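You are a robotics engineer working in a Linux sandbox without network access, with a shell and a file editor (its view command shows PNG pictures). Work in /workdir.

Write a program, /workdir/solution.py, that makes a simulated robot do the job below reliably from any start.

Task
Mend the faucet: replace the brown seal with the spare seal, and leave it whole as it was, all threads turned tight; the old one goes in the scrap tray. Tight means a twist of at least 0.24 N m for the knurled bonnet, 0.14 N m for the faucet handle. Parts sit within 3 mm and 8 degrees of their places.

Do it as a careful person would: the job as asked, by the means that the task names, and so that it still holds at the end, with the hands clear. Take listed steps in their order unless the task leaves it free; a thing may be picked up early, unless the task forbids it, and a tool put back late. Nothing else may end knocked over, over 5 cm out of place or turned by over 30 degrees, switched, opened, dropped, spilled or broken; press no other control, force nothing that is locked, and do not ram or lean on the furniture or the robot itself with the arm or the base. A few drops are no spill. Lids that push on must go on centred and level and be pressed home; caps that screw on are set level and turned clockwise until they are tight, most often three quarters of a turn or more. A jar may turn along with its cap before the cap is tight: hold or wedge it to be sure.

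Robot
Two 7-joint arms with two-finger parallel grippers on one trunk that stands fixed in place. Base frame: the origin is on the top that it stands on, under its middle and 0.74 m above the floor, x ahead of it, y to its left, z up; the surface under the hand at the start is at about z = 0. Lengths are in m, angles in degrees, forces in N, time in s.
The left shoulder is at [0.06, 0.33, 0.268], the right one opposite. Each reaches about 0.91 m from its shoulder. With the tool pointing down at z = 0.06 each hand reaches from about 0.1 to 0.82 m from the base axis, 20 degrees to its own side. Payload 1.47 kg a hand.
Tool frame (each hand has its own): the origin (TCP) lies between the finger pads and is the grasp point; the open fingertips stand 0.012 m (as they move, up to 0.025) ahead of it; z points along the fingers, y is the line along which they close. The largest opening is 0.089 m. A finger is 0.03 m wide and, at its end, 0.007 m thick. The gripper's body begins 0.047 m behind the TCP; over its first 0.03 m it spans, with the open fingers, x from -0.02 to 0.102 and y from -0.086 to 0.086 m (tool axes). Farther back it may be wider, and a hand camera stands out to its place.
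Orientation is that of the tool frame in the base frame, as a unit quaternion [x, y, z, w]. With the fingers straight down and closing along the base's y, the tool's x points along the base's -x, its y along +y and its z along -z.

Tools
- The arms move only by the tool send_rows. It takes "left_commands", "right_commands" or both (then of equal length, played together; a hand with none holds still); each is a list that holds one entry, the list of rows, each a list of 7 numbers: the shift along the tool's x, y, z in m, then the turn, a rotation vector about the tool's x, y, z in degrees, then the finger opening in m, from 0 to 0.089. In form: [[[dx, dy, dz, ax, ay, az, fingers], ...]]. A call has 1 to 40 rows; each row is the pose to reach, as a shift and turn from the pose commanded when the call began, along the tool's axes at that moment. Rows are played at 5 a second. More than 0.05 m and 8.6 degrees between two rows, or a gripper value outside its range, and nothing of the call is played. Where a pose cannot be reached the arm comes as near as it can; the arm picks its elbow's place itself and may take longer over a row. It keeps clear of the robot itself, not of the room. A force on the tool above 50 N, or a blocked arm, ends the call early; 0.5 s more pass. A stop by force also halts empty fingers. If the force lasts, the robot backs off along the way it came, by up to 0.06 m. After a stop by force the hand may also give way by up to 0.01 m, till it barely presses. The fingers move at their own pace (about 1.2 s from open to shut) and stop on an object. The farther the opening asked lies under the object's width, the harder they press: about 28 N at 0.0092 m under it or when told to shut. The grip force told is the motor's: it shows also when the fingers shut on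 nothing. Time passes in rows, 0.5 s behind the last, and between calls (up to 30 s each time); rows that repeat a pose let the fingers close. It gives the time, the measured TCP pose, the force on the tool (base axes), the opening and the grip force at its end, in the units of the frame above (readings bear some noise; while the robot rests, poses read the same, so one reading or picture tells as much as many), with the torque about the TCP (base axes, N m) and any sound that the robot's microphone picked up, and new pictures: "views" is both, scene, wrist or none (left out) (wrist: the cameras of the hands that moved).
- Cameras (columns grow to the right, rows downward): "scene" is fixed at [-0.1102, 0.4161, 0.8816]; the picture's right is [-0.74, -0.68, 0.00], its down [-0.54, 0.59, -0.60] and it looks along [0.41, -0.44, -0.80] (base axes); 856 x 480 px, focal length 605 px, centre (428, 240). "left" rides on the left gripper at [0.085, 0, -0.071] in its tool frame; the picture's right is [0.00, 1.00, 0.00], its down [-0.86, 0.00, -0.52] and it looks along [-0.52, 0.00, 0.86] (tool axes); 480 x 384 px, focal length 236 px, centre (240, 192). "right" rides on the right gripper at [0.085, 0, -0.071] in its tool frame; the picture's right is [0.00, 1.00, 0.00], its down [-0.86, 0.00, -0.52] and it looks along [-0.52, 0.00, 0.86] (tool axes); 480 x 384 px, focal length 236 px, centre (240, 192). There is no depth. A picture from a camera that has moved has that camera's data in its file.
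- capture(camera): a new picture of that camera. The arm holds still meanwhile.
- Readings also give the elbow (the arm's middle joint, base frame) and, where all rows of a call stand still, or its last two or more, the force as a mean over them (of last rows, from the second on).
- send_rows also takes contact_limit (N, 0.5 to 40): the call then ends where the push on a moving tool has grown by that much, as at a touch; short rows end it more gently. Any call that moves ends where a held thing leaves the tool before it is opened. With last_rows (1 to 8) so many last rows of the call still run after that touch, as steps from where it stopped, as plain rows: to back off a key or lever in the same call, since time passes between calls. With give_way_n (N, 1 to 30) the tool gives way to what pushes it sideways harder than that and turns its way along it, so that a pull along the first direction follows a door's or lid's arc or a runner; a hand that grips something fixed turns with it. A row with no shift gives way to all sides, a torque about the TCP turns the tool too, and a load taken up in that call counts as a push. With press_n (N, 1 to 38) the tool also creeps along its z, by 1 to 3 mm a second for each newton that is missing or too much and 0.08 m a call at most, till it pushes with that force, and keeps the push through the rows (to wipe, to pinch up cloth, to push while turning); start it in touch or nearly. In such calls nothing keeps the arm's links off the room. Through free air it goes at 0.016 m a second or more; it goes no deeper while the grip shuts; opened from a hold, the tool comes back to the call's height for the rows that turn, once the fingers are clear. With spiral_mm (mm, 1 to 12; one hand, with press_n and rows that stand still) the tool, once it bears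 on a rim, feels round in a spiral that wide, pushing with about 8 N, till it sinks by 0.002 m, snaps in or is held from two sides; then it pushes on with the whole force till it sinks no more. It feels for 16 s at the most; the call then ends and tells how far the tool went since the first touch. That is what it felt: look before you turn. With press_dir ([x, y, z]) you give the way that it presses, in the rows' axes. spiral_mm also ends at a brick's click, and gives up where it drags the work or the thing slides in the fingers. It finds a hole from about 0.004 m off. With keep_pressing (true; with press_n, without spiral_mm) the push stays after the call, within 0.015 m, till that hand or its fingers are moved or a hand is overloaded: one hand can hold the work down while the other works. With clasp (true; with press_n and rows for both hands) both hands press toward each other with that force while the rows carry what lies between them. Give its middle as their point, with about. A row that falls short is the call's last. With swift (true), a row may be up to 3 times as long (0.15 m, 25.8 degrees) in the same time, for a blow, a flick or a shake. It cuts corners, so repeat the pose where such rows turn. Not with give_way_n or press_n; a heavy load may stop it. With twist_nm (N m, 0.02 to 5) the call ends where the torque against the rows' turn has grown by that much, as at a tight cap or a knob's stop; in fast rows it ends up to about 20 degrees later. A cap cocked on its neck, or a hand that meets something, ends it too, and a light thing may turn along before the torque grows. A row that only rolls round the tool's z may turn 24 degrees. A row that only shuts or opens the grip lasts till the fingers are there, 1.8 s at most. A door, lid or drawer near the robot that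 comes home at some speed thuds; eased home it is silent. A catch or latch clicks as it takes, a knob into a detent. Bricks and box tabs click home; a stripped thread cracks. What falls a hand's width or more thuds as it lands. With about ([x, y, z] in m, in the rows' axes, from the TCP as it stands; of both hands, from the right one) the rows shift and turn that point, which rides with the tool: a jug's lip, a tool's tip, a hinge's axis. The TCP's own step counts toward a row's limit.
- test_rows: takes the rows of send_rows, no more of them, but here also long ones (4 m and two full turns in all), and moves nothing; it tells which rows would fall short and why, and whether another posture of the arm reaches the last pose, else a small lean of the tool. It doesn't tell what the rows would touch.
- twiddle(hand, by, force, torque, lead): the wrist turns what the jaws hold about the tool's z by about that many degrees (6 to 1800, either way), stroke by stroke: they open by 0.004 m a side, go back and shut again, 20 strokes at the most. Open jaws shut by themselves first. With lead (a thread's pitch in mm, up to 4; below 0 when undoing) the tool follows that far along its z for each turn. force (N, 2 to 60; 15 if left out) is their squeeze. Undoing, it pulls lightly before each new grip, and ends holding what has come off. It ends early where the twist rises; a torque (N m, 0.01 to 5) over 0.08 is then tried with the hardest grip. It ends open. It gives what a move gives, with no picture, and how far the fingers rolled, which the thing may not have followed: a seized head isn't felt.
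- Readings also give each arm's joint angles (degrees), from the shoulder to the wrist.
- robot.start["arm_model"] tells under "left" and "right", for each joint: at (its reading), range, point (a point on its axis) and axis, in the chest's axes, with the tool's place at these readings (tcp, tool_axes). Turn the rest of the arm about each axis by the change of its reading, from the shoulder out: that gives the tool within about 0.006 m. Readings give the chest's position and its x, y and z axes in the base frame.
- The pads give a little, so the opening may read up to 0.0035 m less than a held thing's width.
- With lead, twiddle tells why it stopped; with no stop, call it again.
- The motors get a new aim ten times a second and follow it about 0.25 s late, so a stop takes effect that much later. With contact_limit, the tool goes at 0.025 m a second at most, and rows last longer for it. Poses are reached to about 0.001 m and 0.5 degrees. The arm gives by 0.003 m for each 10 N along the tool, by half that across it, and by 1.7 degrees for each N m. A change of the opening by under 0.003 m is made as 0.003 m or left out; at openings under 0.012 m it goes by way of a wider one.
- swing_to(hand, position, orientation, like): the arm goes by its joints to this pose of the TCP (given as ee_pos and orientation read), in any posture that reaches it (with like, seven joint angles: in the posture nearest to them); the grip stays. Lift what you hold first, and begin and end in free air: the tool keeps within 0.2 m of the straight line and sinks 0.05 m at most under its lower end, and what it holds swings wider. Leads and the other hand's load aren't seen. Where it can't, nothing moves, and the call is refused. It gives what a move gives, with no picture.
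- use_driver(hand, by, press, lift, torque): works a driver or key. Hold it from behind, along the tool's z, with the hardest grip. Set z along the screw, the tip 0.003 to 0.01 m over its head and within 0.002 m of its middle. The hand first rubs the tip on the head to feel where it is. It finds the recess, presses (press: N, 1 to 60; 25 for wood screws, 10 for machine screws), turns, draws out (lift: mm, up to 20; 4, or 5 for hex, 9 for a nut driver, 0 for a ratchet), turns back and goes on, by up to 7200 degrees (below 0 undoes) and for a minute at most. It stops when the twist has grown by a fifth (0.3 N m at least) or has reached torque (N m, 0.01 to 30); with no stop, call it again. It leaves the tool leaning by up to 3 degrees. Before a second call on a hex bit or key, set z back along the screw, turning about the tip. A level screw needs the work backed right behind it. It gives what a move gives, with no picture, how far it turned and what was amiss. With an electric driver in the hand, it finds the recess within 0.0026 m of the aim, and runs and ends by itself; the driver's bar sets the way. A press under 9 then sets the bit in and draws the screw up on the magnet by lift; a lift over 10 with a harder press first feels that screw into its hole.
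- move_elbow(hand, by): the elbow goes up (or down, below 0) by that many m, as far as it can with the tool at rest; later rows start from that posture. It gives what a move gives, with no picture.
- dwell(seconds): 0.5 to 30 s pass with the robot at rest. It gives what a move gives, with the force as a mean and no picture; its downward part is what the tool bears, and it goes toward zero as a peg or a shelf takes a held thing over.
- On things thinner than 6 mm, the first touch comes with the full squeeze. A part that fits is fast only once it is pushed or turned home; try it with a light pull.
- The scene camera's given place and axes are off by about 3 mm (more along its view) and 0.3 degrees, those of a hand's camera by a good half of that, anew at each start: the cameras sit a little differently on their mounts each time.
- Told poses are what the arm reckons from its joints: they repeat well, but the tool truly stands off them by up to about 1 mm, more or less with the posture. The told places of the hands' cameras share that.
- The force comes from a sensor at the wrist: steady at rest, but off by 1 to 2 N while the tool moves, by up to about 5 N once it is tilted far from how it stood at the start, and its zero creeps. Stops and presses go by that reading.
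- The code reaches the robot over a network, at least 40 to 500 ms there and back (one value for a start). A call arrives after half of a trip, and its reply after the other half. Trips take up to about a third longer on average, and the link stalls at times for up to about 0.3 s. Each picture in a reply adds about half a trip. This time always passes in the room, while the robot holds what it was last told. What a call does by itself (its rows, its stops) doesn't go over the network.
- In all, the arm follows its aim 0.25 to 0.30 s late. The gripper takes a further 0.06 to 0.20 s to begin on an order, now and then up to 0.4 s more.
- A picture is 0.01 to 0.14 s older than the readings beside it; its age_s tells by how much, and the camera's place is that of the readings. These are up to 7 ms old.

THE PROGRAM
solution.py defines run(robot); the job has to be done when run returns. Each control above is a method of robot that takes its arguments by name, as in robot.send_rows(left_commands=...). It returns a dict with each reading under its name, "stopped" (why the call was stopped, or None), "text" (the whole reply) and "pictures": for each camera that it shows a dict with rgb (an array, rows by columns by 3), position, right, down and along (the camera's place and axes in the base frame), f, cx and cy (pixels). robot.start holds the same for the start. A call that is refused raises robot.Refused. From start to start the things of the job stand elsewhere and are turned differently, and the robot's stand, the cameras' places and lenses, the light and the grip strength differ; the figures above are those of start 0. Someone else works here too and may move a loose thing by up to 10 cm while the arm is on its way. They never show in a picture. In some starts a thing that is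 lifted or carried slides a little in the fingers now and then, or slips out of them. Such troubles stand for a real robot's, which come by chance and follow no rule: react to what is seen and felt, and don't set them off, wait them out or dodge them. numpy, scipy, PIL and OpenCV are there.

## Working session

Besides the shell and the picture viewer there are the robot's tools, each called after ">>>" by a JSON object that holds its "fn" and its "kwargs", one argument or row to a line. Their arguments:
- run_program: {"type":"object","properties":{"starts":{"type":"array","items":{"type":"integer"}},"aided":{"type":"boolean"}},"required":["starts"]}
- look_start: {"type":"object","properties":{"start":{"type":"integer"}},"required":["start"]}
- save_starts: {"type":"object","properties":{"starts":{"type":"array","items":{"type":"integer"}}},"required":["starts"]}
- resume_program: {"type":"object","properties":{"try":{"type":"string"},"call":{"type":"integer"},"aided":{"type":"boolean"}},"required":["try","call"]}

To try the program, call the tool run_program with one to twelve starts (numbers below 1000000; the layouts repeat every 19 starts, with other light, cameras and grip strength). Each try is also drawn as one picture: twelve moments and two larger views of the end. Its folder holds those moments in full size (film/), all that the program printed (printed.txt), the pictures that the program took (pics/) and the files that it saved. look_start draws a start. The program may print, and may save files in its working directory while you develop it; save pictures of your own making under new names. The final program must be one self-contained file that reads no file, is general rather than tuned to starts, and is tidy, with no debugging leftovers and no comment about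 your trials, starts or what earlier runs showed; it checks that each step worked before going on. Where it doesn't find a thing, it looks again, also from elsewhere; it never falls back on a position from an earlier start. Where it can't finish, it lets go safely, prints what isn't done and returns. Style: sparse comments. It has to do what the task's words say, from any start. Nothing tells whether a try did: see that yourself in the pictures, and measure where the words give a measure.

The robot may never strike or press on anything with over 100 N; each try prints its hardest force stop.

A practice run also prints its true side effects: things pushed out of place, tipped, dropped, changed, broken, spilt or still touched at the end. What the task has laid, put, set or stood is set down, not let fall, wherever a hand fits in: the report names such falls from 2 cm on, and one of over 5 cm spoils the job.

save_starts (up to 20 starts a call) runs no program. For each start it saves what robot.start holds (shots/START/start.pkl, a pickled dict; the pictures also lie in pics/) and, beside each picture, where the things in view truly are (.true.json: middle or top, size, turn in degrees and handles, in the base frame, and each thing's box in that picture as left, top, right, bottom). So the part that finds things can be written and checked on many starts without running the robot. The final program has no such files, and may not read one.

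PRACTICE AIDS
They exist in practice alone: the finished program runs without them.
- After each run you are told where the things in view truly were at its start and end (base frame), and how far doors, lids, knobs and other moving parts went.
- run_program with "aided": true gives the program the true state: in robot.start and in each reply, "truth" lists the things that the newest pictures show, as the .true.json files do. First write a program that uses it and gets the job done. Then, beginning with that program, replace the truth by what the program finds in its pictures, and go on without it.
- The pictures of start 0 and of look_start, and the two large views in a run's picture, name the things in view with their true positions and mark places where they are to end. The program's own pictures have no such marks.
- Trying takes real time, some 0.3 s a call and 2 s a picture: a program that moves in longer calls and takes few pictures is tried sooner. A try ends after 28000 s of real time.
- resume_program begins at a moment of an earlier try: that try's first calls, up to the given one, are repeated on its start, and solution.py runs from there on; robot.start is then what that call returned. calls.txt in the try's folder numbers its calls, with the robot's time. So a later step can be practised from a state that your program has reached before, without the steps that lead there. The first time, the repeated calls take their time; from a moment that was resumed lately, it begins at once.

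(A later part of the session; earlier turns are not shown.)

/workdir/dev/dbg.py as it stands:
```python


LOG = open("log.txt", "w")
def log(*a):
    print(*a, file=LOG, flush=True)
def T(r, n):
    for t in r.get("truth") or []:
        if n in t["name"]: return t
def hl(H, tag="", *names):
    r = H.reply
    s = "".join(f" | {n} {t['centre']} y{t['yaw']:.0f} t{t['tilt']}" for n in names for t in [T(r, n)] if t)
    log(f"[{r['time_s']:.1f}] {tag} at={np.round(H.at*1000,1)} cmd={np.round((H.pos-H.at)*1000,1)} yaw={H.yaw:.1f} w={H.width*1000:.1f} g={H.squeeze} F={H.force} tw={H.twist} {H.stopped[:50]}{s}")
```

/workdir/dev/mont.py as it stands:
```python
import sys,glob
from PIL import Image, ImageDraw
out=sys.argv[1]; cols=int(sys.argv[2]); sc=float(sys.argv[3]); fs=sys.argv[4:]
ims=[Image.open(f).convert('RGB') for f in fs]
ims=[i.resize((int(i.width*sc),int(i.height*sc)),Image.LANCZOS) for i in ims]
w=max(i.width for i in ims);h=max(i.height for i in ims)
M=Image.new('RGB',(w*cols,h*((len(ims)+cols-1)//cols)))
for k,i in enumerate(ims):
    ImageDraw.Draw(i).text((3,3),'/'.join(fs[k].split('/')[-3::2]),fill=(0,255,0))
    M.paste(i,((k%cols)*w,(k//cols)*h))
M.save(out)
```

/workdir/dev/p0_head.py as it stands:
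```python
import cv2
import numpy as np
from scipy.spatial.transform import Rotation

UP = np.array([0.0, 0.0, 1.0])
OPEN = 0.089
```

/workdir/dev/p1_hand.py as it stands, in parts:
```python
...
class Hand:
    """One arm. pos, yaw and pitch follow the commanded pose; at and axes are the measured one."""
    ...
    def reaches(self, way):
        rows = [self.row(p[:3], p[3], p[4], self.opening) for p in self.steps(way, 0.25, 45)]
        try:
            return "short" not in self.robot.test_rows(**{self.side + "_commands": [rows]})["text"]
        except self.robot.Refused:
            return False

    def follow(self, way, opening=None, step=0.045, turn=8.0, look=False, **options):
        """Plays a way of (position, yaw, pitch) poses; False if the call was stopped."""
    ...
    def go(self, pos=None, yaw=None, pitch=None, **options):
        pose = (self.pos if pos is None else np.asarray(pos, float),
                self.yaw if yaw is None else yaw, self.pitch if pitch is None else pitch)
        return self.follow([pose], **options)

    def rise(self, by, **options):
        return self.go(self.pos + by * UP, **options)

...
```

```bash
cd /workdir; grep -v turned runs/020_start0/log.txt | sed 's/faucet //; s/knurled //; s/ pressure ring//' | cut -c1-215
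```

```text
[10.2] centre at=[270.   47.4 160.1] cmd=[ 2.  -0.4 -0.1] yaw=90.0 w=30.3 g=27.8 F=[-5.   0.6  2.2] tw=-0.04 
[16.5] centre at=[269.7  45.  160.5] cmd=[ 0.3  2.  -0.5] yaw=0.0 w=30.3 g=28.0 F=[ 0.3 -5.9 -0.1] tw=-0.01 
[22.9] centre at=[269.8  45.  160.5] cmd=[ 0.2 -0.  -0.5] yaw=90.0 w=30.3 g=27.9 F=[-0.6  0.   0.4] tw=0.0 
[28.8] centre at=[270.   45.  160.1] cmd=[-0.2 -0.  -0.1] yaw=0.0 w=30.3 g=27.7 F=[-0.1 -1.8  0.3] tw=-0.01 
axis [0.2698 0.045 ]
[33.8] grip at=[270.   44.9 160.1] cmd=[-0.2  0.1 -0.1] yaw=0.0 w=30.3 g=27.7 F=[ 0.2 -0.2  0.2] tw=0.0  | handle [0.27, 0.045, 0.14] y-90 t0
loosen 3.0 -0.25
loosen 6.0 -0.24
loosen 9.0 -0.21
loosen 12.0 -0.19
loosen 15.0 -0.16
loosen 18.0 -0.13
loosen 21.0 -0.1
loosen 24.0 -0.07
[100.6] OFF at=[269.2  45.3 172. ] cmd=[ 0.6 -0.3  0.2] yaw=0.0 w=30.3 g=28.5 F=[ 0.   0.1 -0.9] tw=-0.01  | handle [0.27, 0.045, 0.152] y-89 t0
[101.8] up at=[269.3  45.3 185.8] cmd=[-0.1  0.  -0.3] yaw=0.0 w=30.3 g=27.8 F=[ 0.2  0.3 -0.8] tw=-0.01 
[104.6] DOWN 0.001 at=[269.7  44.8 164. ] cmd=[1.1 0.2 0. ] yaw=-0.1 w=30.3 g=28.0 F=[-0.2  0.   0.5] tw=-0.02 stopped in row 6 (left hand): the force on the too | handle [0.27, 0.045, 0.144] y-89 t0
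[105.7] up at=[269.6  44.9 163.9] cmd=[1.2 0.1 0.1] yaw=0.0 w=30.3 g=27.9 F=[ 0.6 -1.  -0.2] tw=-0.01 stopped in row 3 (left hand): the force on the too
[108.1] DOWN 0.002 at=[272.3  45.2 175.2] cmd=[-0.5 -0.2  0. ] yaw=-0.1 w=30.3 g=27.9 F=[0.4 0.1 0.6] tw=0.0 stopped in row 4 (left hand): the force on the too | handle [0.273, 0.045, 0.151] y-89 t2
[115.1] spiral at=[274.5  46.  168.9] cmd=[0. 0. 0.] yaw=-0.1 w=30.3 g=27.7 F=[0.5 0.3 1. ] tw=0.01 stopped in row 1 (left hand): it sank and bears ag | handle [0.273, 0.045, 0.145] y-89 t6
time_s: 115.1
left_ee_pos: [0.2745, 0.046, 0.1689]
left_orientation: [0.001, 1.0, -0.004, 0.0]
left_wrist_force: [0.5, 0.3, 1.0]
left_mean force: [0.26, 1.0, 6.74]
left_ft_torque: [-0.02, 0.01, 0.01]
left_width: 0.0303
left_gripper_force: 27.7
left_joint angles: [65.8, -18.4, -12.7, 145.6, -4.7, 52.
[116.5] up at=[274.4  46.  185.5] cmd=[0.1 0.  0. ] yaw=-0.1 w=30.3 g=27.5 F=[ 0.3  0.  -1.1] tw=0.0 
[118.8] DOWN 0.0035 at=[273.1  44.5 175.2] cmd=[0.2 0.5 0. ] yaw=-0.1 w=30.3 g=27.9 F=[0.5 0.  0.5] tw=-0.01 stopped in row 5 (left hand): the force on the too | handle [0.271, 0.044, 0.152] y-89 t7
[125.0] spiral at=[274.9  44.6 168.6] cmd=[0. 0. 0.] yaw=-0.3 w=30.3 g=28.2 F=[0.2 0.1 0.2] tw=0.0 stopped in row 1 (left hand): it sank and bears ag | handle [0.273, 0.045, 0.145] y-89 t6
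time_s: 125.0
left_ee_pos: [0.2749, 0.0446, 0.1686]
left_orientation: [0.003, 1.0, 0.008, 0.0]
left_wrist_force: [0.2, 0.1, 0.2]
left_mean force: [-0.22, 1.11, 6.39]
left_ft_torque: [-0.06, 0.03, 0.0]
left_width: 0.0303
left_gripper_force: 28.2
left_joint angles: [65.4, -17.2, -11.8, 144.3, -4.9, 53
[129.5] down at=[ 320.4 -105.3  150.7] cmd=[ 0.  -0.1  0. ] yaw=-0.3 w=0.0 g=20.9 F=[ 0.1  0.2 -0.2] tw=0.0  | handle [0.264, -0.07, 0.014] y-35 t87
[132.6] parked at=[ 319.3 -104.1  199.8] cmd=[ 0.5 -0.9  0.2] yaw=-0.3 w=50.0 g=0.1 F=[ 0.1  0.1 -0.8] tw=0.0  | handle [0.264, -0.07, 0.014] y-35 t87
[137.2] grip at=[269.2  44.9  98. ] cmd=[ 0.6  0.1 -0. ] yaw=0.0 w=34.7 g=27.8 F=[-0.2 -2.4 -0.2] tw=-0.04  | bonnet [0.27, 0.045, 0.08] y-90 t0
loosen 3.0 -0.16
loosen 6.0 -0.1
loosen 9.0 -0.1
loosen 12.0 0.01
loosen 15.0 -0.04
loosen 18.0 0.0
loosen 21.0 -0.02
loosen 24.0 -0.02
[215.2] OFF at=[269.2  45.1 111.5] cmd=[ 0.6 -0.1 -0.6] yaw=0.0 w=34.7 g=27.7 F=[-0.2  0.4 -1.1] tw=0.0  | bonnet [0.27, 0.045, 0.094] y92 t0
[218.0] up at=[269.2  45.5 164.3] cmd=[ 0.  -0.4  0.2] yaw=0.0 w=34.7 g=27.5 F=[ 0.1  0.3 -1.2] tw=-0.01 
[221.7] DOWN 0.001 at=[270.3  44.7 120.9] cmd=[0.5 0.3 0. ] yaw=-0.1 w=34.7 g=28.0 F=[-0.1  0.1 -1. ] tw=-0.01 stopped in row 11 (left hand): the force on the to | bonnet [0.271, 0.045, 0.103] y92 t1
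[231.7] spiral at=[269.2  45.  102.4] cmd=[0. 0. 0.] yaw=-0.6 w=34.7 g=28.7 F=[ 0.5 -0.3  0.9] tw=0.0 stopped in row 1 (left hand): it sank and bears ag | bonnet [0.27, 0.045, 0.085] y92 t0
time_s: 231.7
left_ee_pos: [0.2692, 0.045, 0.1024]
left_orientation: [0.005, 1.0, -0.003, -0.001]
left_wrist_force: [0.5, -0.3, 0.9]
left_mean force: [-1.21, 1.08, 6.15]
left_ft_torque: [-0.05, -0.03, 0.0]
left_width: 0.0347
left_gripper_force: 28.7
left_joint angles: [48.3, -10.2, 5.5, 150.9, 2.0, 
[232.8] up at=[269.1  45.1 102.4] cmd=[ 0.1 -0.1  0. ] yaw=-0.6 w=34.7 g=27.6 F=[-0.1  0.1  0. ] tw=-0.01 stopped in row 3 (left hand): the force on the too
[236.4] DOWN 0.002 at=[271.8  44.8 126.5] cmd=[0.  0.2 0. ] yaw=-0.6 w=34.7 g=27.4 F=[ 0.  -0.1 -0.2] tw=0.0 stopped in row 10 (left hand): the force on the to | bonnet [0.273, 0.045, 0.109] y92 t3
[238.8] spiral at=[271.4  45.1 120.6] cmd=[0. 0. 0.] yaw=-0.6 w=34.7 g=27.6 F=[-0.3  0.6  0.7] tw=-0.01 stopped in row 1 (left hand): it sank and bears ag | bonnet [0.273, 0.045, 0.103] y92 t9
time_s: 238.8
left_ee_pos: [0.2714, 0.0451, 0.1206]
left_orientation: [0.005, 1.0, 0.001, 0.001]
left_wrist_force: [-0.3, 0.6, 0.7]
left_mean force: [-1.28, 2.08, 5.23]
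left_ft_torque: [-0.05, 0.02, -0.01]
left_width: 0.0347
left_gripper_force: 27.6
left_joint angles: [47.9, -12.3, 5.6, 149.4, 1.5, 
[241.2] up at=[271.6  45.1 164.1] cmd=[-0.2  0.   0.4] yaw=-0.6 w=34.7 g=27.8 F=[-0.1  0.2 -1.1] tw=-0.02 
[244.7] DOWN 0.0035 at=[273.4  44.7 124.4] cmd=[-0.1  0.3  0. ] yaw=-0.6 w=34.7 g=27.8 F=[ 0.2  0.2 -1.3] tw=0.01 stopped in row 11 (left hand): the force on the to | bonnet [0.275, 0.045, 0.107] y92 t13
[255.3] spiral at=[271.2  44.5 119.7] cmd=[0. 0. 0.] yaw=-0.9 w=34.7 g=28.1 F=[-0.6  0.4  0.7] tw=-0.01 stopped in row 1 (left hand): it sank and bears ag | bonnet [0.272, 0.044, 0.103] y91 t14
time_s: 255.3
left_ee_pos: [0.2712, 0.0445, 0.1197]
left_orientation: [0.008, 1.0, 0.0, 0.001]
left_wrist_force: [-0.6, 0.4, 0.7]
left_mean force: [-1.8, 1.89, 6.98]
left_ft_torque: [-0.01, -0.01, -0.01]
left_width: 0.0347
left_gripper_force: 28.1
left_joint angles: [47.8, -12.2, 5.8, 149.4, 1.7, 42
[257.7] up at=[271.5  44.4 164.9] cmd=[-0.3  0.1 -0.4] yaw=-0.9 w=34.7 g=28.0 F=[-0.2  0.5 -1.1] tw=-0.01 
[261.1] DOWN 0.0 at=[270.3  44.7 129. ] cmd=[-0.5  0.3  0. ] yaw=-0.9 w=34.7 g=28.0 F=[ 0.1  0.4 -0.5] tw=0.0 stopped in row 10 (left hand): the force on the to | bonnet [0.272, 0.045, 0.112] y91 t14
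[265.2] spiral at=[270.8  46.9 119.4] cmd=[0. 0. 0.] yaw=-1.0 w=34.7 g=28.4 F=[0.  0.5 1.7] tw=0.01 stopped in row 1 (left hand): it sank and bears ag | bonnet [0.272, 0.047, 0.103] y91 t11
time_s: 265.2
left_ee_pos: [0.2708, 0.0469, 0.1194]
left_orientation: [0.009, 1.0, -0.002, 0.003]
left_wrist_force: [0.0, 0.5, 1.7]
left_mean force: [0.11, 0.95, 5.69]
left_ft_torque: [0.0, -0.05, 0.01]
left_width: 0.0347
left_gripper_force: 28.4
left_joint angles: [47.7, -12.8, 5.8, 150.1, 1.7, 42.
[299.4] tighten at=[269.5  43.8 117.9] cmd=[ 0.   0.5 -0.2] yaw=8.6 w=34.7 g=27.9 F=[-0.2  0.4  0.6] tw=0.0  | bonnet [0.267, 0.043, 0.103] y-81 t14
[300.2] tighten at=[269.4  43.8 117.9] cmd=[ 0.1  0.5 -0.2] yaw=5.6 w=34.7 g=27.7 F=[-0.4  0.6  0.3] tw=0.01  | bonnet [0.267, 0.043, 0.103] y-84 t14
[301.0] tighten at=[269.4  43.8 117.9] cmd=[ 0.1  0.5 -0.2] yaw=2.6 w=34.7 g=28.0 F=[-0.1  0.2  0.1] tw=0.0  | bonnet [0.267, 0.043, 0.103] y-87 t14
[301.8] tighten at=[269.4  43.9 117.9] cmd=[ 0.1  0.4 -0.2] yaw=-0.4 w=34.7 g=27.8 F=[-0.2  0.3  0.3] tw=0.0  | bonnet [0.267, 0.044, 0.103] y-90 t14
[302.6] tighten at=[269.3  43.9 117.9] cmd=[ 0.2  0.4 -0.2] yaw=-3.4 w=34.7 g=27.6 F=[0.  0.1 0.5] tw=0.0  | bonnet [0.267, 0.044, 0.103] y-93 t14
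[303.5] tighten at=[269.2  43.9 117.9] cmd=[ 0.3  0.4 -0.2] yaw=-6.4 w=34.7 g=27.9 F=[-0.1  0.4  0.3] tw=0.0  | bonnet [0.267, 0.044, 0.103] y-96 t14
[304.3] tighten at=[269.1  43.8 117.9] cmd=[ 0.4  0.5 -0.2] yaw=-9.4 w=34.7 g=27.8 F=[-0.1  0.6  0.6] tw=0.0  | bonnet [0.267, 0.044, 0.103] y-99 t14
[305.1] tighten at=[269.   43.8 118. ] cmd=[ 0.5  0.5 -0.3] yaw=-12.4 w=34.7 g=27.7 F=[-0.3  0.7  0.6] tw=0.0  | bonnet [0.267, 0.044, 0.103] y-102 t14
[305.9] tighten at=[269.   43.9 118. ] cmd=[ 0.5  0.4 -0.3] yaw=-15.4 w=34.7 g=28.1 F=[0.1 0.5 0.5] tw=-0.01  | bonnet [0.267, 0.044, 0.103] y-105 t14
[306.8] tighten at=[269.1  43.8 118. ] cmd=[ 0.4  0.5 -0.3] yaw=-18.4 w=34.7 g=27.7 F=[-0.4  1.2  0.9] tw=0.0  | bonnet [0.267, 0.044, 0.103] y-108 t15
[307.6] tighten at=[268.8  43.6 118.2] cmd=[ 0.7  0.7 -0.5] yaw=-21.4 w=34.7 g=27.5 F=[-0.5  0.6  0.4] tw=-0.01  | bonnet [0.267, 0.044, 0.103] y-111 t15
[308.4] tighten at=[269.   43.7 118.2] cmd=[ 0.5  0.6 -0.5] yaw=-24.4 w=34.7 g=28.1 F=[-2.9  1.4  1.4] tw=0.02  | bonnet [0.267, 0.045, 0.103] y-114 t14
[309.3] tighten at=[268.7  43.6 118.2] cmd=[ 0.8  0.7 -0.5] yaw=-27.4 w=34.7 g=27.7 F=[-3.5  1.   1.4] tw=0.03  | bonnet [0.267, 0.045, 0.103] y-117 t14
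[310.1] tighten at=[269.   43.8 118.2] cmd=[ 0.5  0.5 -0.5] yaw=-30.4 w=34.7 g=27.9 F=[-3.1  1.4  1.5] tw=0.02  | bonnet [0.267, 0.045, 0.103] y-120 t14
[310.9] tighten at=[268.7  43.7 118.2] cmd=[ 0.8  0.6 -0.5] yaw=-33.4 w=34.7 g=28.0 F=[-2.5  1.8  1.4] tw=0.02  | bonnet [0.267, 0.045, 0.103] y-123 t14
[311.8] tighten at=[268.9  44.  118.2] cmd=[ 0.6  0.3 -0.5] yaw=-36.4 w=34.7 g=27.4 F=[-1.6  2.6  1.2] tw=0.01  | bonnet [0.267, 0.045, 0.103] y-126 t14
[312.6] tighten at=[268.7  44.  118.2] cmd=[ 0.8  0.3 -0.5] yaw=-39.4 w=34.7 g=27.7 F=[-2.3  2.6  1.9] tw=0.03  | bonnet [0.267, 0.046, 0.103] y-129 t14
[313.4] tighten at=[268.8  44.  118.2] cmd=[ 0.7  0.3 -0.5] yaw=-42.4 w=34.7 g=28.0 F=[-1.7  2.7  1.5] tw=0.02  | bonnet [0.267, 0.046, 0.103] y-132 t14
[314.2] tighten at=[269.   44.4 117.8] cmd=[ 0.5 -0.1 -0.1] yaw=-45.4 w=34.7 g=27.9 F=[-1.2  3.1  1.6] tw=0.01  | bonnet [0.267, 0.046, 0.103] y-135 t15
[315.1] tighten at=[269.3  44.3 117.8] cmd=[ 0.2  0.  -0.1] yaw=-48.4 w=34.7 g=28.0 F=[-1.6  2.8  1.3] tw=0.01  | bonnet [0.268, 0.046, 0.103] y-138 t14
[320.6] grip at=[269.3  44.7  98.2] cmd=[ 0.5  0.3 -0.2] yaw=0.0 w=33.7 g=27.9 F=[-0.1  1.5  0.4] tw=0.0  | bonnet [0.268, 0.045, 0.103] y-134 t12
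loosen 3.0 -0.01
loosen 6.0 -0.01
loosen 9.0 0.0
loosen 12.0 0.02
loosen 15.0 -0.01
loosen 18.0 0.01
loosen 21.0 -0.01
loosen 24.0 -0.01
[336.5] OFF at=[270.   44.4 106.7] cmd=[-0.2  0.6  0. ] yaw=0.0 w=33.7 g=28.1 F=[ 0.1  0.5 -0.7] tw=0.01  | bonnet [0.272, 0.044, 0.111] y46 t12
[342.5] down at=[ 250.6 -111.6   55.1] cmd=[-0.8  6.6  0. ] yaw=-0.3 w=33.7 g=28.2 F=[0.  0.4 0. ] tw=-0.01 stopped in row 2 (left hand): the force on the too | bonnet [0.253, -0.112, 0.059] y46 t11
[345.6] parked at=[ 250.5 -110.6  200.6] cmd=[-0.7  5.6 -0.6] yaw=-0.3 w=50.0 g=0.1 F=[0.3 0.5 0.1] tw=-0.01  | bonnet [0.258, -0.114, 0.018] y27 t90
[350.2] ring at=[270.7  44.  110.6] cmd=[-0.9  1.   0.9] yaw=-0.3 w=22.8 g=27.2 F=[ 1.2 11.7  3.4] tw=-0.01  | white [0.27, 0.044, 0.089] y-86 t0
[352.8] up at=[271.1  37.9 157.4] cmd=[-0.4  6.1 -0.4] yaw=-0.3 w=22.8 g=27.6 F=[0.1 0.4 0.1] tw=-0.01 
[355.3] DOWN 0.001 at=[271.9  38.7 141.5] cmd=[-1.1  6.3  0. ] yaw=-0.3 w=22.8 g=27.6 F=[-0.3  0.4  1.1] tw=0.0 stopped in row 5 (left hand): the force on the too | white [0.272, 0.039, 0.12] y-86 t0
[372.6] spiral at=[272.2  38.5 141.3] cmd=[0. 0. 0.] yaw=-0.5 w=22.8 g=27.5 F=[-0.9 -2.   8.6] tw=-0.01  | white [0.272, 0.038, 0.12] y-86 t0
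time_s: 372.6
left_ee_pos: [0.2722, 0.0385, 0.1413]
left_orientation: [0.004, 1.0, -0.004, 0.003]
left_wrist_force: [-0.9, -2.0, 8.6]
left_mean force: [-0.16, 0.48, 8.06]
left_ft_torque: [-0.09, 0.04, -0.01]
left_width: 0.0228
left_gripper_force: 27.5
left_joint angles: [44.8, -14.3, 9.1, 147.3, 3.1
[374.0] up at=[271.7  40.7 152.2] cmd=[ 0.5 -2.2  4.8] yaw=-0.5 w=22.8 g=28.0 F=[ 0.   0.6 -0.2] tw=-0.01 
[376.3] DOWN 0.002 at=[270.6  47.7 141. ] cmd=[ 1.2 -2.7  0. ] yaw=-0.3 w=22.8 g=28.3 F=[0.5 0.5 1. ] tw=0.0 stopped in row 5 (left hand): the force on the too | white [0.27, 0.048, 0.12] y-86 t1
[381.7] spiral at=[270.9  45.  110.1] cmd=[0. 0. 0.] yaw=-0.5 w=22.8 g=27.9 F=[-0.1  0.7  1.1] tw=0.0 stopped in row 1 (left hand): it sank and bears ag | white [0.27, 0.045, 0.089] y-86 t1
time_s: 381.7
left_ee_pos: [0.2709, 0.045, 0.1101]
left_orientation: [0.004, 1.0, -0.003, 0.004]
left_wrist_force: [-0.1, 0.7, 1.1]
left_mean force: [-0.03, 0.59, 4.47]
left_ft_torque: [-0.07, 0.01, 0.0]
left_width: 0.0228
left_gripper_force: 27.9
left_joint angles: [44.6, -11.4, 9.2, 150.6, 2.5, 40
[384.4] up at=[271.3  44.7 156.8] cmd=[-0.4  0.3  0.2] yaw=-0.5 w=22.4 g=28.0 F=[ 0.2  0.4 -0.3] tw=-0.01 
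[386.9] DOWN 0.0035 at=[273.7  45.1 140.6] cmd=[-0.4 -0.1  0. ] yaw=-0.5 w=22.1 g=27.9 F=[0.2 0.9 0.6] tw=0.0 stopped in row 5 (left hand): the force on the too | white [0.273, 0.045, 0.12] y-76 t2
[395.8] spiral at=[270.4  45.3 129.3] cmd=[0. 0. 0.] yaw=-0.7 w=21.8 g=27.6 F=[0.2 0.5 1.1] tw=-0.01 stopped in row 1 (left hand): it sank and bears ag | white [0.27, 0.045, 0.109] y-71 t10
time_s: 395.8
left_ee_pos: [0.2704, 0.0453, 0.1293]
left_orientation: [0.006, 1.0, -0.002, 0.009]
left_wrist_force: [0.2, 0.5, 1.1]
left_mean force: [-0.4, 1.31, 7.29]
left_ft_torque: [-0.09, -0.01, -0.01]
left_width: 0.0218
left_gripper_force: 27.6
left_joint angles: [44.7, -14.3, 9.2, 149.6, 2.2, 
[401.2] down at=[ 200.1 -105.    26. ] cmd=[-0.3  0.  -0. ] yaw=-0.0 w=21.8 g=27.7 F=[0.1 0.1 0.2] tw=0.0 stopped in row 5 (left hand): the force on the too | white [0.199, -0.105, 0.006] y-69 t8
[404.3] parked at=[ 200.9 -105.   199.9] cmd=[-1.1  0.   0.1] yaw=-0.0 w=39.4 g=0.1 F=[0.1 0.6 0. ] tw=-0.01  | white [0.2, -0.105, 0.004] y-68 t0
```

View /workdir/runs/020_start0/film.png

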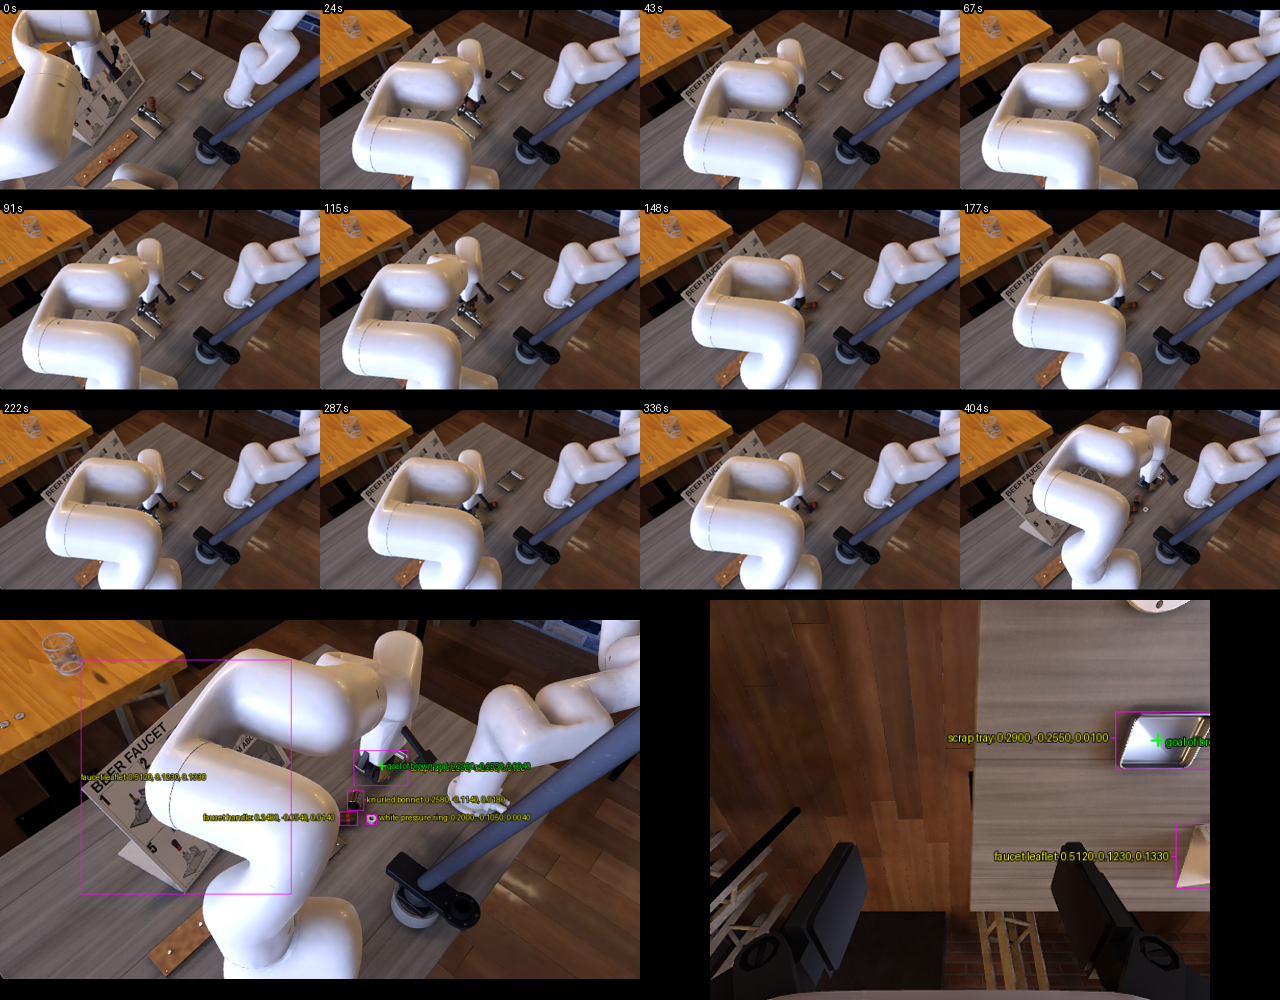

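```bash
cd /workdir; cat > dev/e2.py <<'E'

import json
def run(robot):
    L = Hand(robot, "left"); R=Hand(robot,"right")
    seen={}
    def note(r):
        for t in r.get("truth") or []: seen[t["name"]]=t
    note(robot.start)
    ok=R.go([0.25,-0.58,0.33],0,0); hl(R,f"parkR {ok}")
    for y in (0.33,0.08,-0.17):
        ok=L.go([0.34,y,0.33],0,35,opening=OPEN,look=True); hl(L,f"survey {ok}"); note(L.reply)
    f=np.array(seen["faucet handle"]["centre"])
    L.go([f[0],f[1],0.33],0,0); L.go([f[0],f[1],0.25],look=True); note(L.reply)
    rng=np.random.default_rng(int(f[0]*1000+f[1]*1000+500))
    for mode in range(2):
        tgt=f[:2]+rng.uniform(-.005,.005,2)
        L.go([f[0]+0.03,f[1]-0.12,0.26]); L.go([*tgt,0.26]); L.rise(-0.015)
        out=[]
        for k in range(5):
            e=tgt-L.at[:2]; out.append(np.round(e*1000,1).tolist())
            L.go(L.pos+[*e,-0.003*mode])
        e=tgt-L.at[:2]; out.append(np.round(e*1000,1).tolist())
        L.rise(-0.012,step=0.002); out.append(np.round((tgt-L.at[:2])*1000,1).tolist())
        log("settle",mode,out)
    s=np.array(seen["spare seal"]["centre"])
    L.go([f[0],f[1],0.28])
    rad=np.degrees(np.arctan2(-(s[1]-0.33),-(s[0]-0.06)))%360
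    for yaw,pitch in ((0,0),(45,0),(90,0),(rad,-25)):
        way=[([s[0],s[1],0.28],yaw,pitch),([s[0],s[1],0.14],yaw,pitch)]
        if L.reaches(way):
            ok=L.follow(way,look=True); hl(L,f"spare {ok}"); note(L.reply); L.rise(0.14); break
    else: log("no spare look")
    ok=L.go([0.3,0.58,0.33],0,0); hl(L,f"parkL {ok}")
    t=np.array(seen["scrap tray"]["centre"])
    R.go([t[0],t[1],0.33]); ok=R.go([t[0],t[1],0.2],opening=OPEN,look=True); hl(R,f"tray {ok}"); note(R.reply)
    json.dump(seen,open("seen.json","w"))
E
cat dev/p0_head.py dev/p1_hand.py dev/dbg.py dev/e2.py > solution.py
```

```text
(no output)
```

>>> {"fn": "run_program", "kwargs": {
  "starts": [20,21,22,23,24,25,26,27,28,29,30,31],
  "aided": true
}}

```text
start 20: the program ran to its end; ended at 58 s after 32 calls; force stops 0; side effects: none; picture: runs/021_start20/film.png
truly, at the start (base frame, m): spare seal middle [0.301, 0.137, 0.015], turned 17.0 degrees; knurled bonnet middle [0.27, -0.105, 0.08], turned -90.0 degrees; faucet handle middle [0.27, -0.105, 0.14], turned -90.0 degrees; scrap top [0.29, -0.405, 0.004], turned -90.0 degrees; faucet leaflet middle [0.566, -0.174, 0.133], turned -88.0 degrees; scrap tray middle [0.29, -0.405, 0.01], turned -90.0 degrees
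truly, at the end (base frame, m): spare seal middle [0.301, 0.137, 0.015], turned 17.0 degrees; knurled bonnet middle [0.27, -0.105, 0.08], turned -90.0 degrees; faucet handle middle [0.27, -0.105, 0.14], turned -90.0 degrees; scrap top [0.29, -0.405, 0.004], turned -90.0 degrees; scrap tray middle [0.29, -0.405, 0.01], turned -90.0 degrees; faucet leaflet middle [0.566, -0.174, 0.133], turned -88.0 degrees

start 21: the program ran to its end; ended at 55 s after 31 calls; force stops 0; side effects: none; picture: runs/021_start21/film.png
truly, at the start (base frame, m): spare seal middle [0.401, 0.34, 0.005], turned -166.0 degrees; knurled bonnet middle [0.17, 0.045, 0.08], turned -90.0 degrees; faucet handle middle [0.17, 0.045, 0.14], turned -90.0 degrees; scrap top [0.19, -0.255, 0.004], turned -90.0 degrees; faucet leaflet middle [0.501, 0.091, 0.133], turned -96.0 degrees
truly, at the end (base frame, m): spare seal middle [0.401, 0.34, 0.005], turned -166.0 degrees; knurled bonnet middle [0.17, 0.045, 0.08], turned -90.0 degrees; faucet handle middle [0.17, 0.045, 0.14], turned -90.0 degrees; scrap top [0.19, -0.255, 0.004], turned -90.0 degrees; scrap tray middle [0.19, -0.255, 0.01], turned -90.0 degrees

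start 22: the program ran to its end; ended at 55 s after 31 calls; force stops 0; side effects: none; picture: runs/021_start22/film.png
truly, at the start (base frame, m): spare seal middle [0.314, 0.136, 0.005], turned -137.0 degrees; knurled bonnet middle [0.22, 0.045, 0.08], turned -90.0 degrees; faucet handle middle [0.22, 0.045, 0.14], turned -90.0 degrees; scrap top [0.24, -0.255, 0.004], turned -90.0 degrees; faucet leaflet middle [0.528, -0.016, 0.133], turned -83.0 degrees
truly, at the end (base frame, m): spare seal middle [0.314, 0.136, 0.005], turned -137.0 degrees; knurled bonnet middle [0.22, 0.045, 0.08], turned -90.0 degrees; faucet handle middle [0.22, 0.045, 0.14], turned -90.0 degrees; scrap top [0.24, -0.255, 0.004], turned -90.0 degrees; scrap tray middle [0.24, -0.255, 0.01], turned -90.0 degrees; faucet leaflet middle [0.528, -0.016, 0.133], turned -83.0 degrees

start 23: the program ran to its end; ended at 46 s after 31 calls; force stops 0; side effects: none; picture: runs/021_start23/film.png
truly, at the start (base frame, m): spare seal middle [0.112, 0.116, 0.005], turned 72.0 degrees; knurled bonnet middle [0.27, -0.005, 0.08], turned -90.0 degrees; faucet handle middle [0.27, -0.005, 0.14], turned -90.0 degrees; scrap top [0.29, -0.305, 0.004], turned -90.0 degrees; faucet leaflet middle [0.532, -0.025, 0.133], turned -72.0 degrees; silver coin middle [0.88, 0.265, 0.191], turned 32.0 degrees; scrap tray middle [0.29, -0.305, 0.01], turned -90.0 degrees
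truly, at the end (base frame, m): spare seal middle [0.112, 0.116, 0.005], turned 72.0 degrees; knurled bonnet middle [0.27, -0.005, 0.08], turned -90.0 degrees; faucet handle middle [0.27, -0.005, 0.14], turned -90.0 degrees; scrap top [0.29, -0.305, 0.004], turned -90.0 degrees; scrap tray middle [0.29, -0.305, 0.01], turned -90.0 degrees; faucet leaflet middle [0.532, -0.025, 0.133], turned -72.0 degrees

start 24: the program ran to its end; ended at 46 s after 31 calls; force stops 0; side effects: none; picture: runs/021_start24/film.png
truly, at the start (base frame, m): spare seal middle [0.337, 0.159, 0.005], turned 84.0 degrees; knurled bonnet middle [0.22, -0.055, 0.08], turned -90.0 degrees; faucet handle middle [0.22, -0.055, 0.14], turned -90.0 degrees; scrap top [0.24, -0.355, 0.004], turned -90.0 degrees; faucet leaflet middle [0.556, -0.017, 0.133], turned -90.0 degrees; scrap tray middle [0.24, -0.355, 0.01], turned -90.0 degrees
truly, at the end (base frame, m): spare seal middle [0.337, 0.159, 0.005], turned 84.0 degrees; knurled bonnet middle [0.22, -0.055, 0.08], turned -90.0 degrees; faucet handle middle [0.22, -0.055, 0.14], turned -90.0 degrees; scrap top [0.24, -0.355, 0.004], turned -90.0 degrees; scrap tray middle [0.24, -0.355, 0.01], turned -90.0 degrees

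start 25: the program ran to its end; ended at 45 s after 31 calls; force stops 0; side effects: none; picture: runs/021_start25/film.png
truly, at the start (base frame, m): spare seal middle [0.215, 0.152, 0.015], turned 118.0 degrees; knurled bonnet middle [0.22, -0.005, 0.08], turned -90.0 degrees; faucet handle middle [0.22, -0.005, 0.14], turned -90.0 degrees; scrap top [0.24, -0.305, 0.004], turned -90.0 degrees; faucet leaflet middle [0.472, -0.048, 0.133], turned -109.0 degrees; scrap tray middle [0.24, -0.305, 0.01], turned -90.0 degrees
truly, at the end (base frame, m): spare seal middle [0.215, 0.152, 0.015], turned 118.0 degrees; knurled bonnet middle [0.22, -0.005, 0.08], turned -90.0 degrees; faucet handle middle [0.22, -0.005, 0.14], turned -90.0 degrees; scrap top [0.24, -0.305, 0.004], turned -90.0 degrees; scrap tray middle [0.24, -0.305, 0.01], turned -90.0 degrees; faucet leaflet middle [0.472, -0.048, 0.133], turned -109.0 degrees; tin beaker middle [0.33, 0.85, 0.058], turned -90.0 degrees

start 26: the program ran to its end; ended at 56 s after 31 calls; force stops 0; side effects: none; picture: runs/021_start26/film.png
truly, at the start (base frame, m): spare seal middle [0.364, 0.126, 0.005], turned -84.0 degrees; knurled bonnet middle [0.22, 0.045, 0.08], turned -90.0 degrees; faucet handle middle [0.22, 0.045, 0.14], turned -90.0 degrees; scrap top [0.24, -0.255, 0.004], turned -90.0 degrees; faucet leaflet middle [0.528, -0.022, 0.133], turned -100.0 degrees; scrap tray middle [0.24, -0.255, 0.01], turned -90.0 degrees
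truly, at the end (base frame, m): spare seal middle [0.364, 0.126, 0.005], turned -84.0 degrees; knurled bonnet middle [0.22, 0.045, 0.08], turned -90.0 degrees; faucet handle middle [0.22, 0.045, 0.14], turned -90.0 degrees; scrap top [0.24, -0.255, 0.004], turned -90.0 degrees; scrap tray middle [0.24, -0.255, 0.01], turned -90.0 degrees; faucet leaflet middle [0.528, -0.022, 0.133], turned -100.0 degrees

start 27: the program ran to its end; ended at 45 s after 31 calls; force stops 0; side effects: none; picture: runs/021_start27/film.png
truly, at the start (base frame, m): spare seal middle [0.396, 0.304, 0.005], turned 122.0 degrees; knurled bonnet middle [0.27, -0.005, 0.08], turned -90.0 degrees; faucet handle middle [0.27, -0.005, 0.14], turned -90.0 degrees; scrap top [0.29, -0.305, 0.004], turned -90.0 degrees; faucet leaflet middle [0.544, -0.015, 0.133], turned -83.0 degrees; scrap tray middle [0.29, -0.305, 0.01], turned -90.0 degrees
truly, at the end (base frame, m): spare seal middle [0.396, 0.304, 0.005], turned 122.0 degrees; knurled bonnet middle [0.27, -0.005, 0.08], turned -90.0 degrees; faucet handle middle [0.27, -0.005, 0.14], turned -90.0 degrees; scrap top [0.29, -0.305, 0.004], turned -90.0 degrees; scrap tray middle [0.29, -0.305, 0.01], turned -90.0 degrees; faucet leaflet middle [0.544, -0.015, 0.133], turned -83.0 degrees

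start 28: the program ran to its end; ended at 49 s after 31 calls; force stops 0; side effects: none; picture: runs/021_start28/film.png
truly, at the start (base frame, m): spare seal middle [0.182, 0.254, 0.005], turned 27.0 degrees; knurled bonnet middle [0.27, -0.105, 0.08], turned -90.0 degrees; faucet handle middle [0.27, -0.105, 0.14], turned -90.0 degrees; scrap top [0.29, -0.405, 0.004], turned -90.0 degrees; faucet leaflet middle [0.573, -0.025, 0.133], turned -108.0 degrees; scrap tray middle [0.29, -0.405, 0.01], turned -90.0 degrees
truly, at the end (base frame, m): spare seal middle [0.182, 0.254, 0.005], turned 27.0 degrees; scrap top [0.29, -0.405, 0.004], turned -90.0 degrees; scrap tray middle [0.29, -0.405, 0.01], turned -90.0 degrees

start 29: the program ran to its end; ended at 46 s after 31 calls; force stops 0; side effects: none; picture: runs/021_start29/film.png
truly, at the start (base frame, m): spare seal middle [0.162, 0.212, 0.005], turned -85.0 degrees; knurled bonnet middle [0.22, 0.045, 0.08], turned -90.0 degrees; faucet handle middle [0.22, 0.045, 0.14], turned -90.0 degrees; scrap top [0.24, -0.255, 0.004], turned -90.0 degrees; faucet leaflet middle [0.525, 0.171, 0.133], turned -94.0 degrees; scrap tray middle [0.24, -0.255, 0.01], turned -90.0 degrees
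truly, at the end (base frame, m): spare seal middle [0.162, 0.212, 0.005], turned -85.0 degrees; knurled bonnet middle [0.22, 0.045, 0.08], turned -90.0 degrees; faucet handle middle [0.22, 0.045, 0.14], turned -90.0 degrees; scrap top [0.24, -0.255, 0.004], turned -90.0 degrees; scrap tray middle [0.24, -0.255, 0.01], turned -90.0 degrees; tin beaker middle [0.33, 0.9, 0.058], turned -90.0 degrees

start 30: the program ran to its end; ended at 54 s after 34 calls; force stops 0; side effects: none; picture: runs/021_start30/film.png
truly, at the start (base frame, m): knurled bonnet middle [0.27, -0.005, 0.08], turned -90.0 degrees; faucet handle middle [0.27, -0.005, 0.14], turned -90.0 degrees; scrap top [0.29, -0.305, 0.004], turned -90.0 degrees; scrap tray middle [0.29, -0.305, 0.01], turned -90.0 degrees; faucet leaflet middle [0.584, 0.098, 0.133], turned -75.0 degrees
truly, at the end (base frame, m): spare seal middle [0.11, 0.23, 0.005], turned -112.0 degrees; knurled bonnet middle [0.27, -0.005, 0.08], turned -90.0 degrees; faucet handle middle [0.27, -0.005, 0.14], turned -90.0 degrees; scrap top [0.29, -0.305, 0.004], turned -90.0 degrees; scrap tray middle [0.29, -0.305, 0.01], turned -90.0 degrees

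start 31: the program ran to its end; ended at 55 s after 31 calls; force stops 0; side effects: none; picture: runs/021_start31/film.png
truly, at the start (base frame, m): spare seal middle [0.375, 0.146, 0.005], turned -59.0 degrees; knurled bonnet middle [0.27, 0.045, 0.08], turned -90.0 degrees; faucet handle middle [0.27, 0.045, 0.14], turned -90.0 degrees; scrap top [0.29, -0.255, 0.004], turned -90.0 degrees; faucet leaflet middle [0.547, 0.102, 0.133], turned -93.0 degrees; scrap tray middle [0.29, -0.255, 0.01], turned -90.0 degrees
truly, at the end (base frame, m): spare seal middle [0.375, 0.146, 0.005], turned -59.0 degrees; knurled bonnet middle [0.27, 0.045, 0.08], turned -90.0 degrees; faucet handle middle [0.27, 0.045, 0.14], turned -90.0 degrees; scrap top [0.29, -0.255, 0.004], turned -90.0 degrees; scrap tray middle [0.29, -0.255, 0.01], turned -90.0 degrees; tin beaker middle [0.38, 0.9, 0.058], turned -90.0 degrees
```

>>> {"fn": "run_program", "kwargs": {
  "starts": [32,33,34,35,36,37,38],
  "aided": true
}}

```text
start 32: the program ran to its end; ended at 45 s after 31 calls; force stops 0; side effects: none; picture: runs/022_start32/film.png
truly, at the start (base frame, m): spare seal middle [0.301, 0.049, 0.015], turned -135.0 degrees; knurled bonnet middle [0.27, -0.055, 0.08], turned -90.0 degrees; faucet handle middle [0.27, -0.055, 0.14], turned -90.0 degrees; scrap top [0.29, -0.355, 0.004], turned -90.0 degrees; faucet leaflet middle [0.564, 0.014, 0.133], turned -96.0 degrees; scrap tray middle [0.29, -0.355, 0.01], turned -90.0 degrees
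truly, at the end (base frame, m): spare seal middle [0.301, 0.049, 0.015], turned -135.0 degrees; knurled bonnet middle [0.27, -0.055, 0.08], turned -90.0 degrees; faucet handle middle [0.27, -0.055, 0.14], turned -90.0 degrees; scrap top [0.29, -0.355, 0.004], turned -90.0 degrees; scrap tray middle [0.29, -0.355, 0.01], turned -90.0 degrees; tin beaker middle [0.38, 0.8, 0.058], turned -90.0 degrees; bath cover middle [0.245, 0.84, 0.017], turned -90.0 degrees; tin beaker middle [0.38, 0.895, 0.058], turned -90.0 degrees

start 33: the program ran to its end; ended at 54 s after 32 calls; force stops 0; side effects: none; picture: runs/022_start33/film.png
truly, at the start (base frame, m): spare seal middle [0.31, 0.078, 0.005], turned -45.0 degrees; knurled bonnet middle [0.22, -0.055, 0.08], turned -90.0 degrees; faucet handle middle [0.22, -0.055, 0.14], turned -90.0 degrees; scrap top [0.24, -0.355, 0.004], turned -90.0 degrees; faucet leaflet middle [0.565, -0.001, 0.133], turned -90.0 degrees; scrap tray middle [0.24, -0.355, 0.01], turned -90.0 degrees
truly, at the end (base frame, m): spare seal middle [0.31, 0.078, 0.005], turned -45.0 degrees; knurled bonnet middle [0.22, -0.055, 0.08], turned -90.0 degrees; faucet handle middle [0.22, -0.055, 0.14], turned -90.0 degrees; scrap top [0.24, -0.355, 0.004], turned -90.0 degrees; scrap tray middle [0.24, -0.355, 0.01], turned -90.0 degrees

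start 34: the program ran to its end; ended at 53 s after 31 calls; force stops 0; side effects: none; picture: runs/022_start34/film.png
truly, at the start (base frame, m): spare seal middle [0.035, 0.126, 0.005], turned -138.0 degrees; knurled bonnet middle [0.22, -0.005, 0.08], turned -90.0 degrees; faucet handle middle [0.22, -0.005, 0.14], turned -90.0 degrees; scrap top [0.24, -0.305, 0.004], turned -90.0 degrees; faucet leaflet middle [0.503, 0.028, 0.133], turned -109.0 degrees; scrap tray middle [0.24, -0.305, 0.01], turned -90.0 degrees
truly, at the end (base frame, m): spare seal middle [0.035, 0.126, 0.005], turned -138.0 degrees; knurled bonnet middle [0.22, -0.005, 0.08], turned -90.0 degrees; faucet handle middle [0.22, -0.005, 0.14], turned -90.0 degrees; scrap top [0.24, -0.305, 0.004], turned -90.0 degrees; scrap tray middle [0.24, -0.305, 0.01], turned -90.0 degrees; faucet leaflet middle [0.503, 0.028, 0.133], turned -109.0 degrees

start 35: the program ran to its end; ended at 51 s after 31 calls; force stops 0; side effects: none; picture: runs/022_start35/film.png
truly, at the start (base frame, m): spare seal middle [0.3, 0.315, 0.015], turned -34.0 degrees; knurled bonnet middle [0.27, 0.045, 0.08], turned -90.0 degrees; faucet handle middle [0.27, 0.045, 0.14], turned -90.0 degrees; scrap top [0.29, -0.255, 0.004], turned -90.0 degrees; faucet leaflet middle [0.542, -0.022, 0.133], turned -99.0 degrees; scrap tray middle [0.29, -0.255, 0.01], turned -90.0 degrees
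truly, at the end (base frame, m): spare seal middle [0.3, 0.315, 0.015], turned -34.0 degrees; faucet handle middle [0.27, 0.045, 0.14], turned -90.0 degrees; scrap top [0.29, -0.255, 0.004], turned -90.0 degrees; scrap tray middle [0.29, -0.255, 0.01], turned -90.0 degrees; faucet leaflet middle [0.542, -0.022, 0.133], turned -99.0 degrees

start 36: the program ran to its end; ended at 48 s after 31 calls; force stops 0; side effects: none; picture: runs/022_start36/film.png
truly, at the start (base frame, m): spare seal middle [0.219, 0.218, 0.005], turned 44.0 degrees; knurled bonnet middle [0.27, 0.095, 0.08], turned -90.0 degrees; faucet handle middle [0.27, 0.095, 0.14], turned -90.0 degrees; scrap top [0.29, -0.205, 0.004], turned -90.0 degrees; faucet leaflet middle [0.571, 0.0, 0.133], turned -94.0 degrees; scrap tray middle [0.29, -0.205, 0.01], turned -90.0 degrees
truly, at the end (base frame, m): spare seal middle [0.219, 0.218, 0.005], turned 44.0 degrees; knurled bonnet middle [0.27, 0.095, 0.08], turned -90.0 degrees; faucet handle middle [0.27, 0.095, 0.14], turned -90.0 degrees; scrap top [0.29, -0.205, 0.004], turned -90.0 degrees; scrap tray middle [0.29, -0.205, 0.01], turned -90.0 degrees; faucet leaflet middle [0.571, 0.0, 0.133], turned -94.0 degrees

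start 37: the program ran to its end; ended at 60 s after 34 calls; force stops 0; side effects: none; picture: runs/022_start37/film.png
truly, at the start (base frame, m): spare seal middle [0.095, 0.205, 0.005], turned -105.0 degrees; knurled bonnet middle [0.27, -0.105, 0.08], turned -90.0 degrees; faucet handle middle [0.27, -0.105, 0.14], turned -90.0 degrees; scrap top [0.29, -0.405, 0.004], turned -90.0 degrees; faucet leaflet middle [0.55, 0.028, 0.133], turned -77.0 degrees; scrap tray middle [0.29, -0.405, 0.01], turned -90.0 degrees
truly, at the end (base frame, m): spare seal middle [0.095, 0.205, 0.005], turned -105.0 degrees; knurled bonnet middle [0.27, -0.105, 0.08], turned -90.0 degrees; faucet handle middle [0.27, -0.105, 0.14], turned -90.0 degrees; scrap top [0.29, -0.405, 0.004], turned -90.0 degrees; scrap tray middle [0.29, -0.405, 0.01], turned -90.0 degrees

start 38: the program ran to its end; ended at 48 s after 31 calls; force stops 0; side effects: none; picture: runs/022_start38/film.png
truly, at the start (base frame, m): spare seal middle [0.264, 0.3, 0.015], turned -166.0 degrees; knurled bonnet middle [0.27, 0.045, 0.08], turned -90.0 degrees; faucet handle middle [0.27, 0.045, 0.14], turned -90.0 degrees; scrap top [0.29, -0.255, 0.004], turned -90.0 degrees; faucet leaflet middle [0.512, 0.123, 0.133], turned -77.0 degrees
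truly, at the end (base frame, m): spare seal middle [0.264, 0.3, 0.015], turned -166.0 degrees; knurled bonnet middle [0.27, 0.045, 0.08], turned -90.0 degrees; faucet handle middle [0.27, 0.045, 0.14], turned -90.0 degrees; scrap top [0.29, -0.255, 0.004], turned -90.0 degrees; scrap tray middle [0.29, -0.255, 0.01], turned -90.0 degrees; faucet leaflet middle [0.512, 0.123, 0.133], turned -77.0 degrees
```

```bash
cd /workdir; grep -h settle runs/021_start2[0-4]/log.txt; grep -l False runs/02[12]_*/log.txt; grep -h "False\|no spare" runs/02[12]_*/log.txt | cut -c1-150; ls runs/021_start20/pics; python3 dev/mont.py pics/m.png 4 0.8 $(for s in 20 21 22 23 24 25 26 27 28 29 30 31; do ls runs/021_start$s/pics/*left.png | sed -n 3p; done)
```

```text
settle 0 [[0.2, 0.6], [0.3, 0.5], [-0.7, -0.4], [1.1, -0.3], [-0.6, -0.4], [0.3, 0.5], [0.1, 0.6]]
settle 1 [[-0.1, -0.5], [-0.1, -0.8], [0.1, 0.9], [0.0, -0.3], [0.0, -0.2], [-0.1, -0.4], [-0.3, 0.2]]
settle 0 [[-0.7, -0.4], [0.3, 0.1], [-0.7, -0.6], [0.3, 0.1], [0.3, -0.0], [0.3, -0.0], [0.2, 0.2]]
settle 1 [[-0.7, -1.3], [0.5, -0.3], [-0.0, 0.7], [-0.5, -0.5], [0.7, 0.2], [0.1, -0.1], [-0.4, 0.3]]
settle 0 [[-0.4, 0.7], [0.4, -0.2], [0.4, -0.2], [-1.2, -0.1], [0.4, -0.2], [0.4, -0.2], [0.3, 0.0]]
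settle 1 [[-0.7, 0.6], [0.5, -0.8], [-0.1, 0.1], [-0.3, 0.2], [0.2, 0.6], [0.3, 0.1], [0.3, 0.3]]
settle 0 [[-0.1, -0.2], [-0.1, -0.1], [-0.1, -0.1], [-0.1, -0.1], [-0.1, -0.1], [0.5, 0.7], [0.1, 0.2]]
settle 1 [[-0.0, -0.2], [0.3, -0.2], [0.4, 0.1], [-0.2, -0.6], [0.2, 0.2], [-0.2, 0.5], [-0.2, 0.6]]
settle 0 [[-0.0, 0.2], [0.1, 0.2], [-0.8, -0.3], [0.1, 0.3], [0.3, -0.6], [0.1, 0.3], [-0.1, 0.5]]
settle 1 [[-0.3, -0.2], [-0.3, 0.0], [0.7, 0.3], [-0.5, 0.1], [-0.1, -0.7], [0.6, 0.8], [0.4, 0.4]]
runs/021_start21/log.txt
runs/021_start30/log.txt
runs/022_start34/log.txt
runs/022_start37/log.txt
runs/022_start38/log.txt
[10.2] survey False at=[339.4 -70.  329.9] cmd=[0. 0. 0.] yaw=0.0 w=88.8 g=0.0 F=[-0.5  0.3  0.3] tw=0.03 
[49.8] parkL False at=[127.8 262.9 284.2] cmd=[0. 0. 0.] yaw=105.5 w=88.8 g=0.1 F=[-0.1 -0.2 -0.1] tw=-0.01 
[48.1] parkL False at=[ 82.7 206.7 288.9] cmd=[0. 0. 0.] yaw=0.2 w=88.8 g=0.1 F=[ 0.   0.  -0.3] tw=-0.01 
[57.0] parkL False at=[106.9 227.1 281.8] cmd=[0. 0. 0.] yaw=85.1 w=88.7 g=0.1 F=[-0.2 -0.7  0. ] tw=0.0 
[9.7] survey False at=[341.  -69.5 330.5] cmd=[0. 0. 0.] yaw=0.2 w=89.0 g=0.0 F=[-0.6 -0.7  0.1] tw=-0.06 
000_left.json
000_left.png
000_right.json
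000_right.png
000_scene.json
000_scene.png
004_left.json
004_left.png
005_left.json
005_left.png
007_left.json
007_left.png
010_left.json
010_left.png
035_left.json
035_left.png
041_right.json
041_right.png
```

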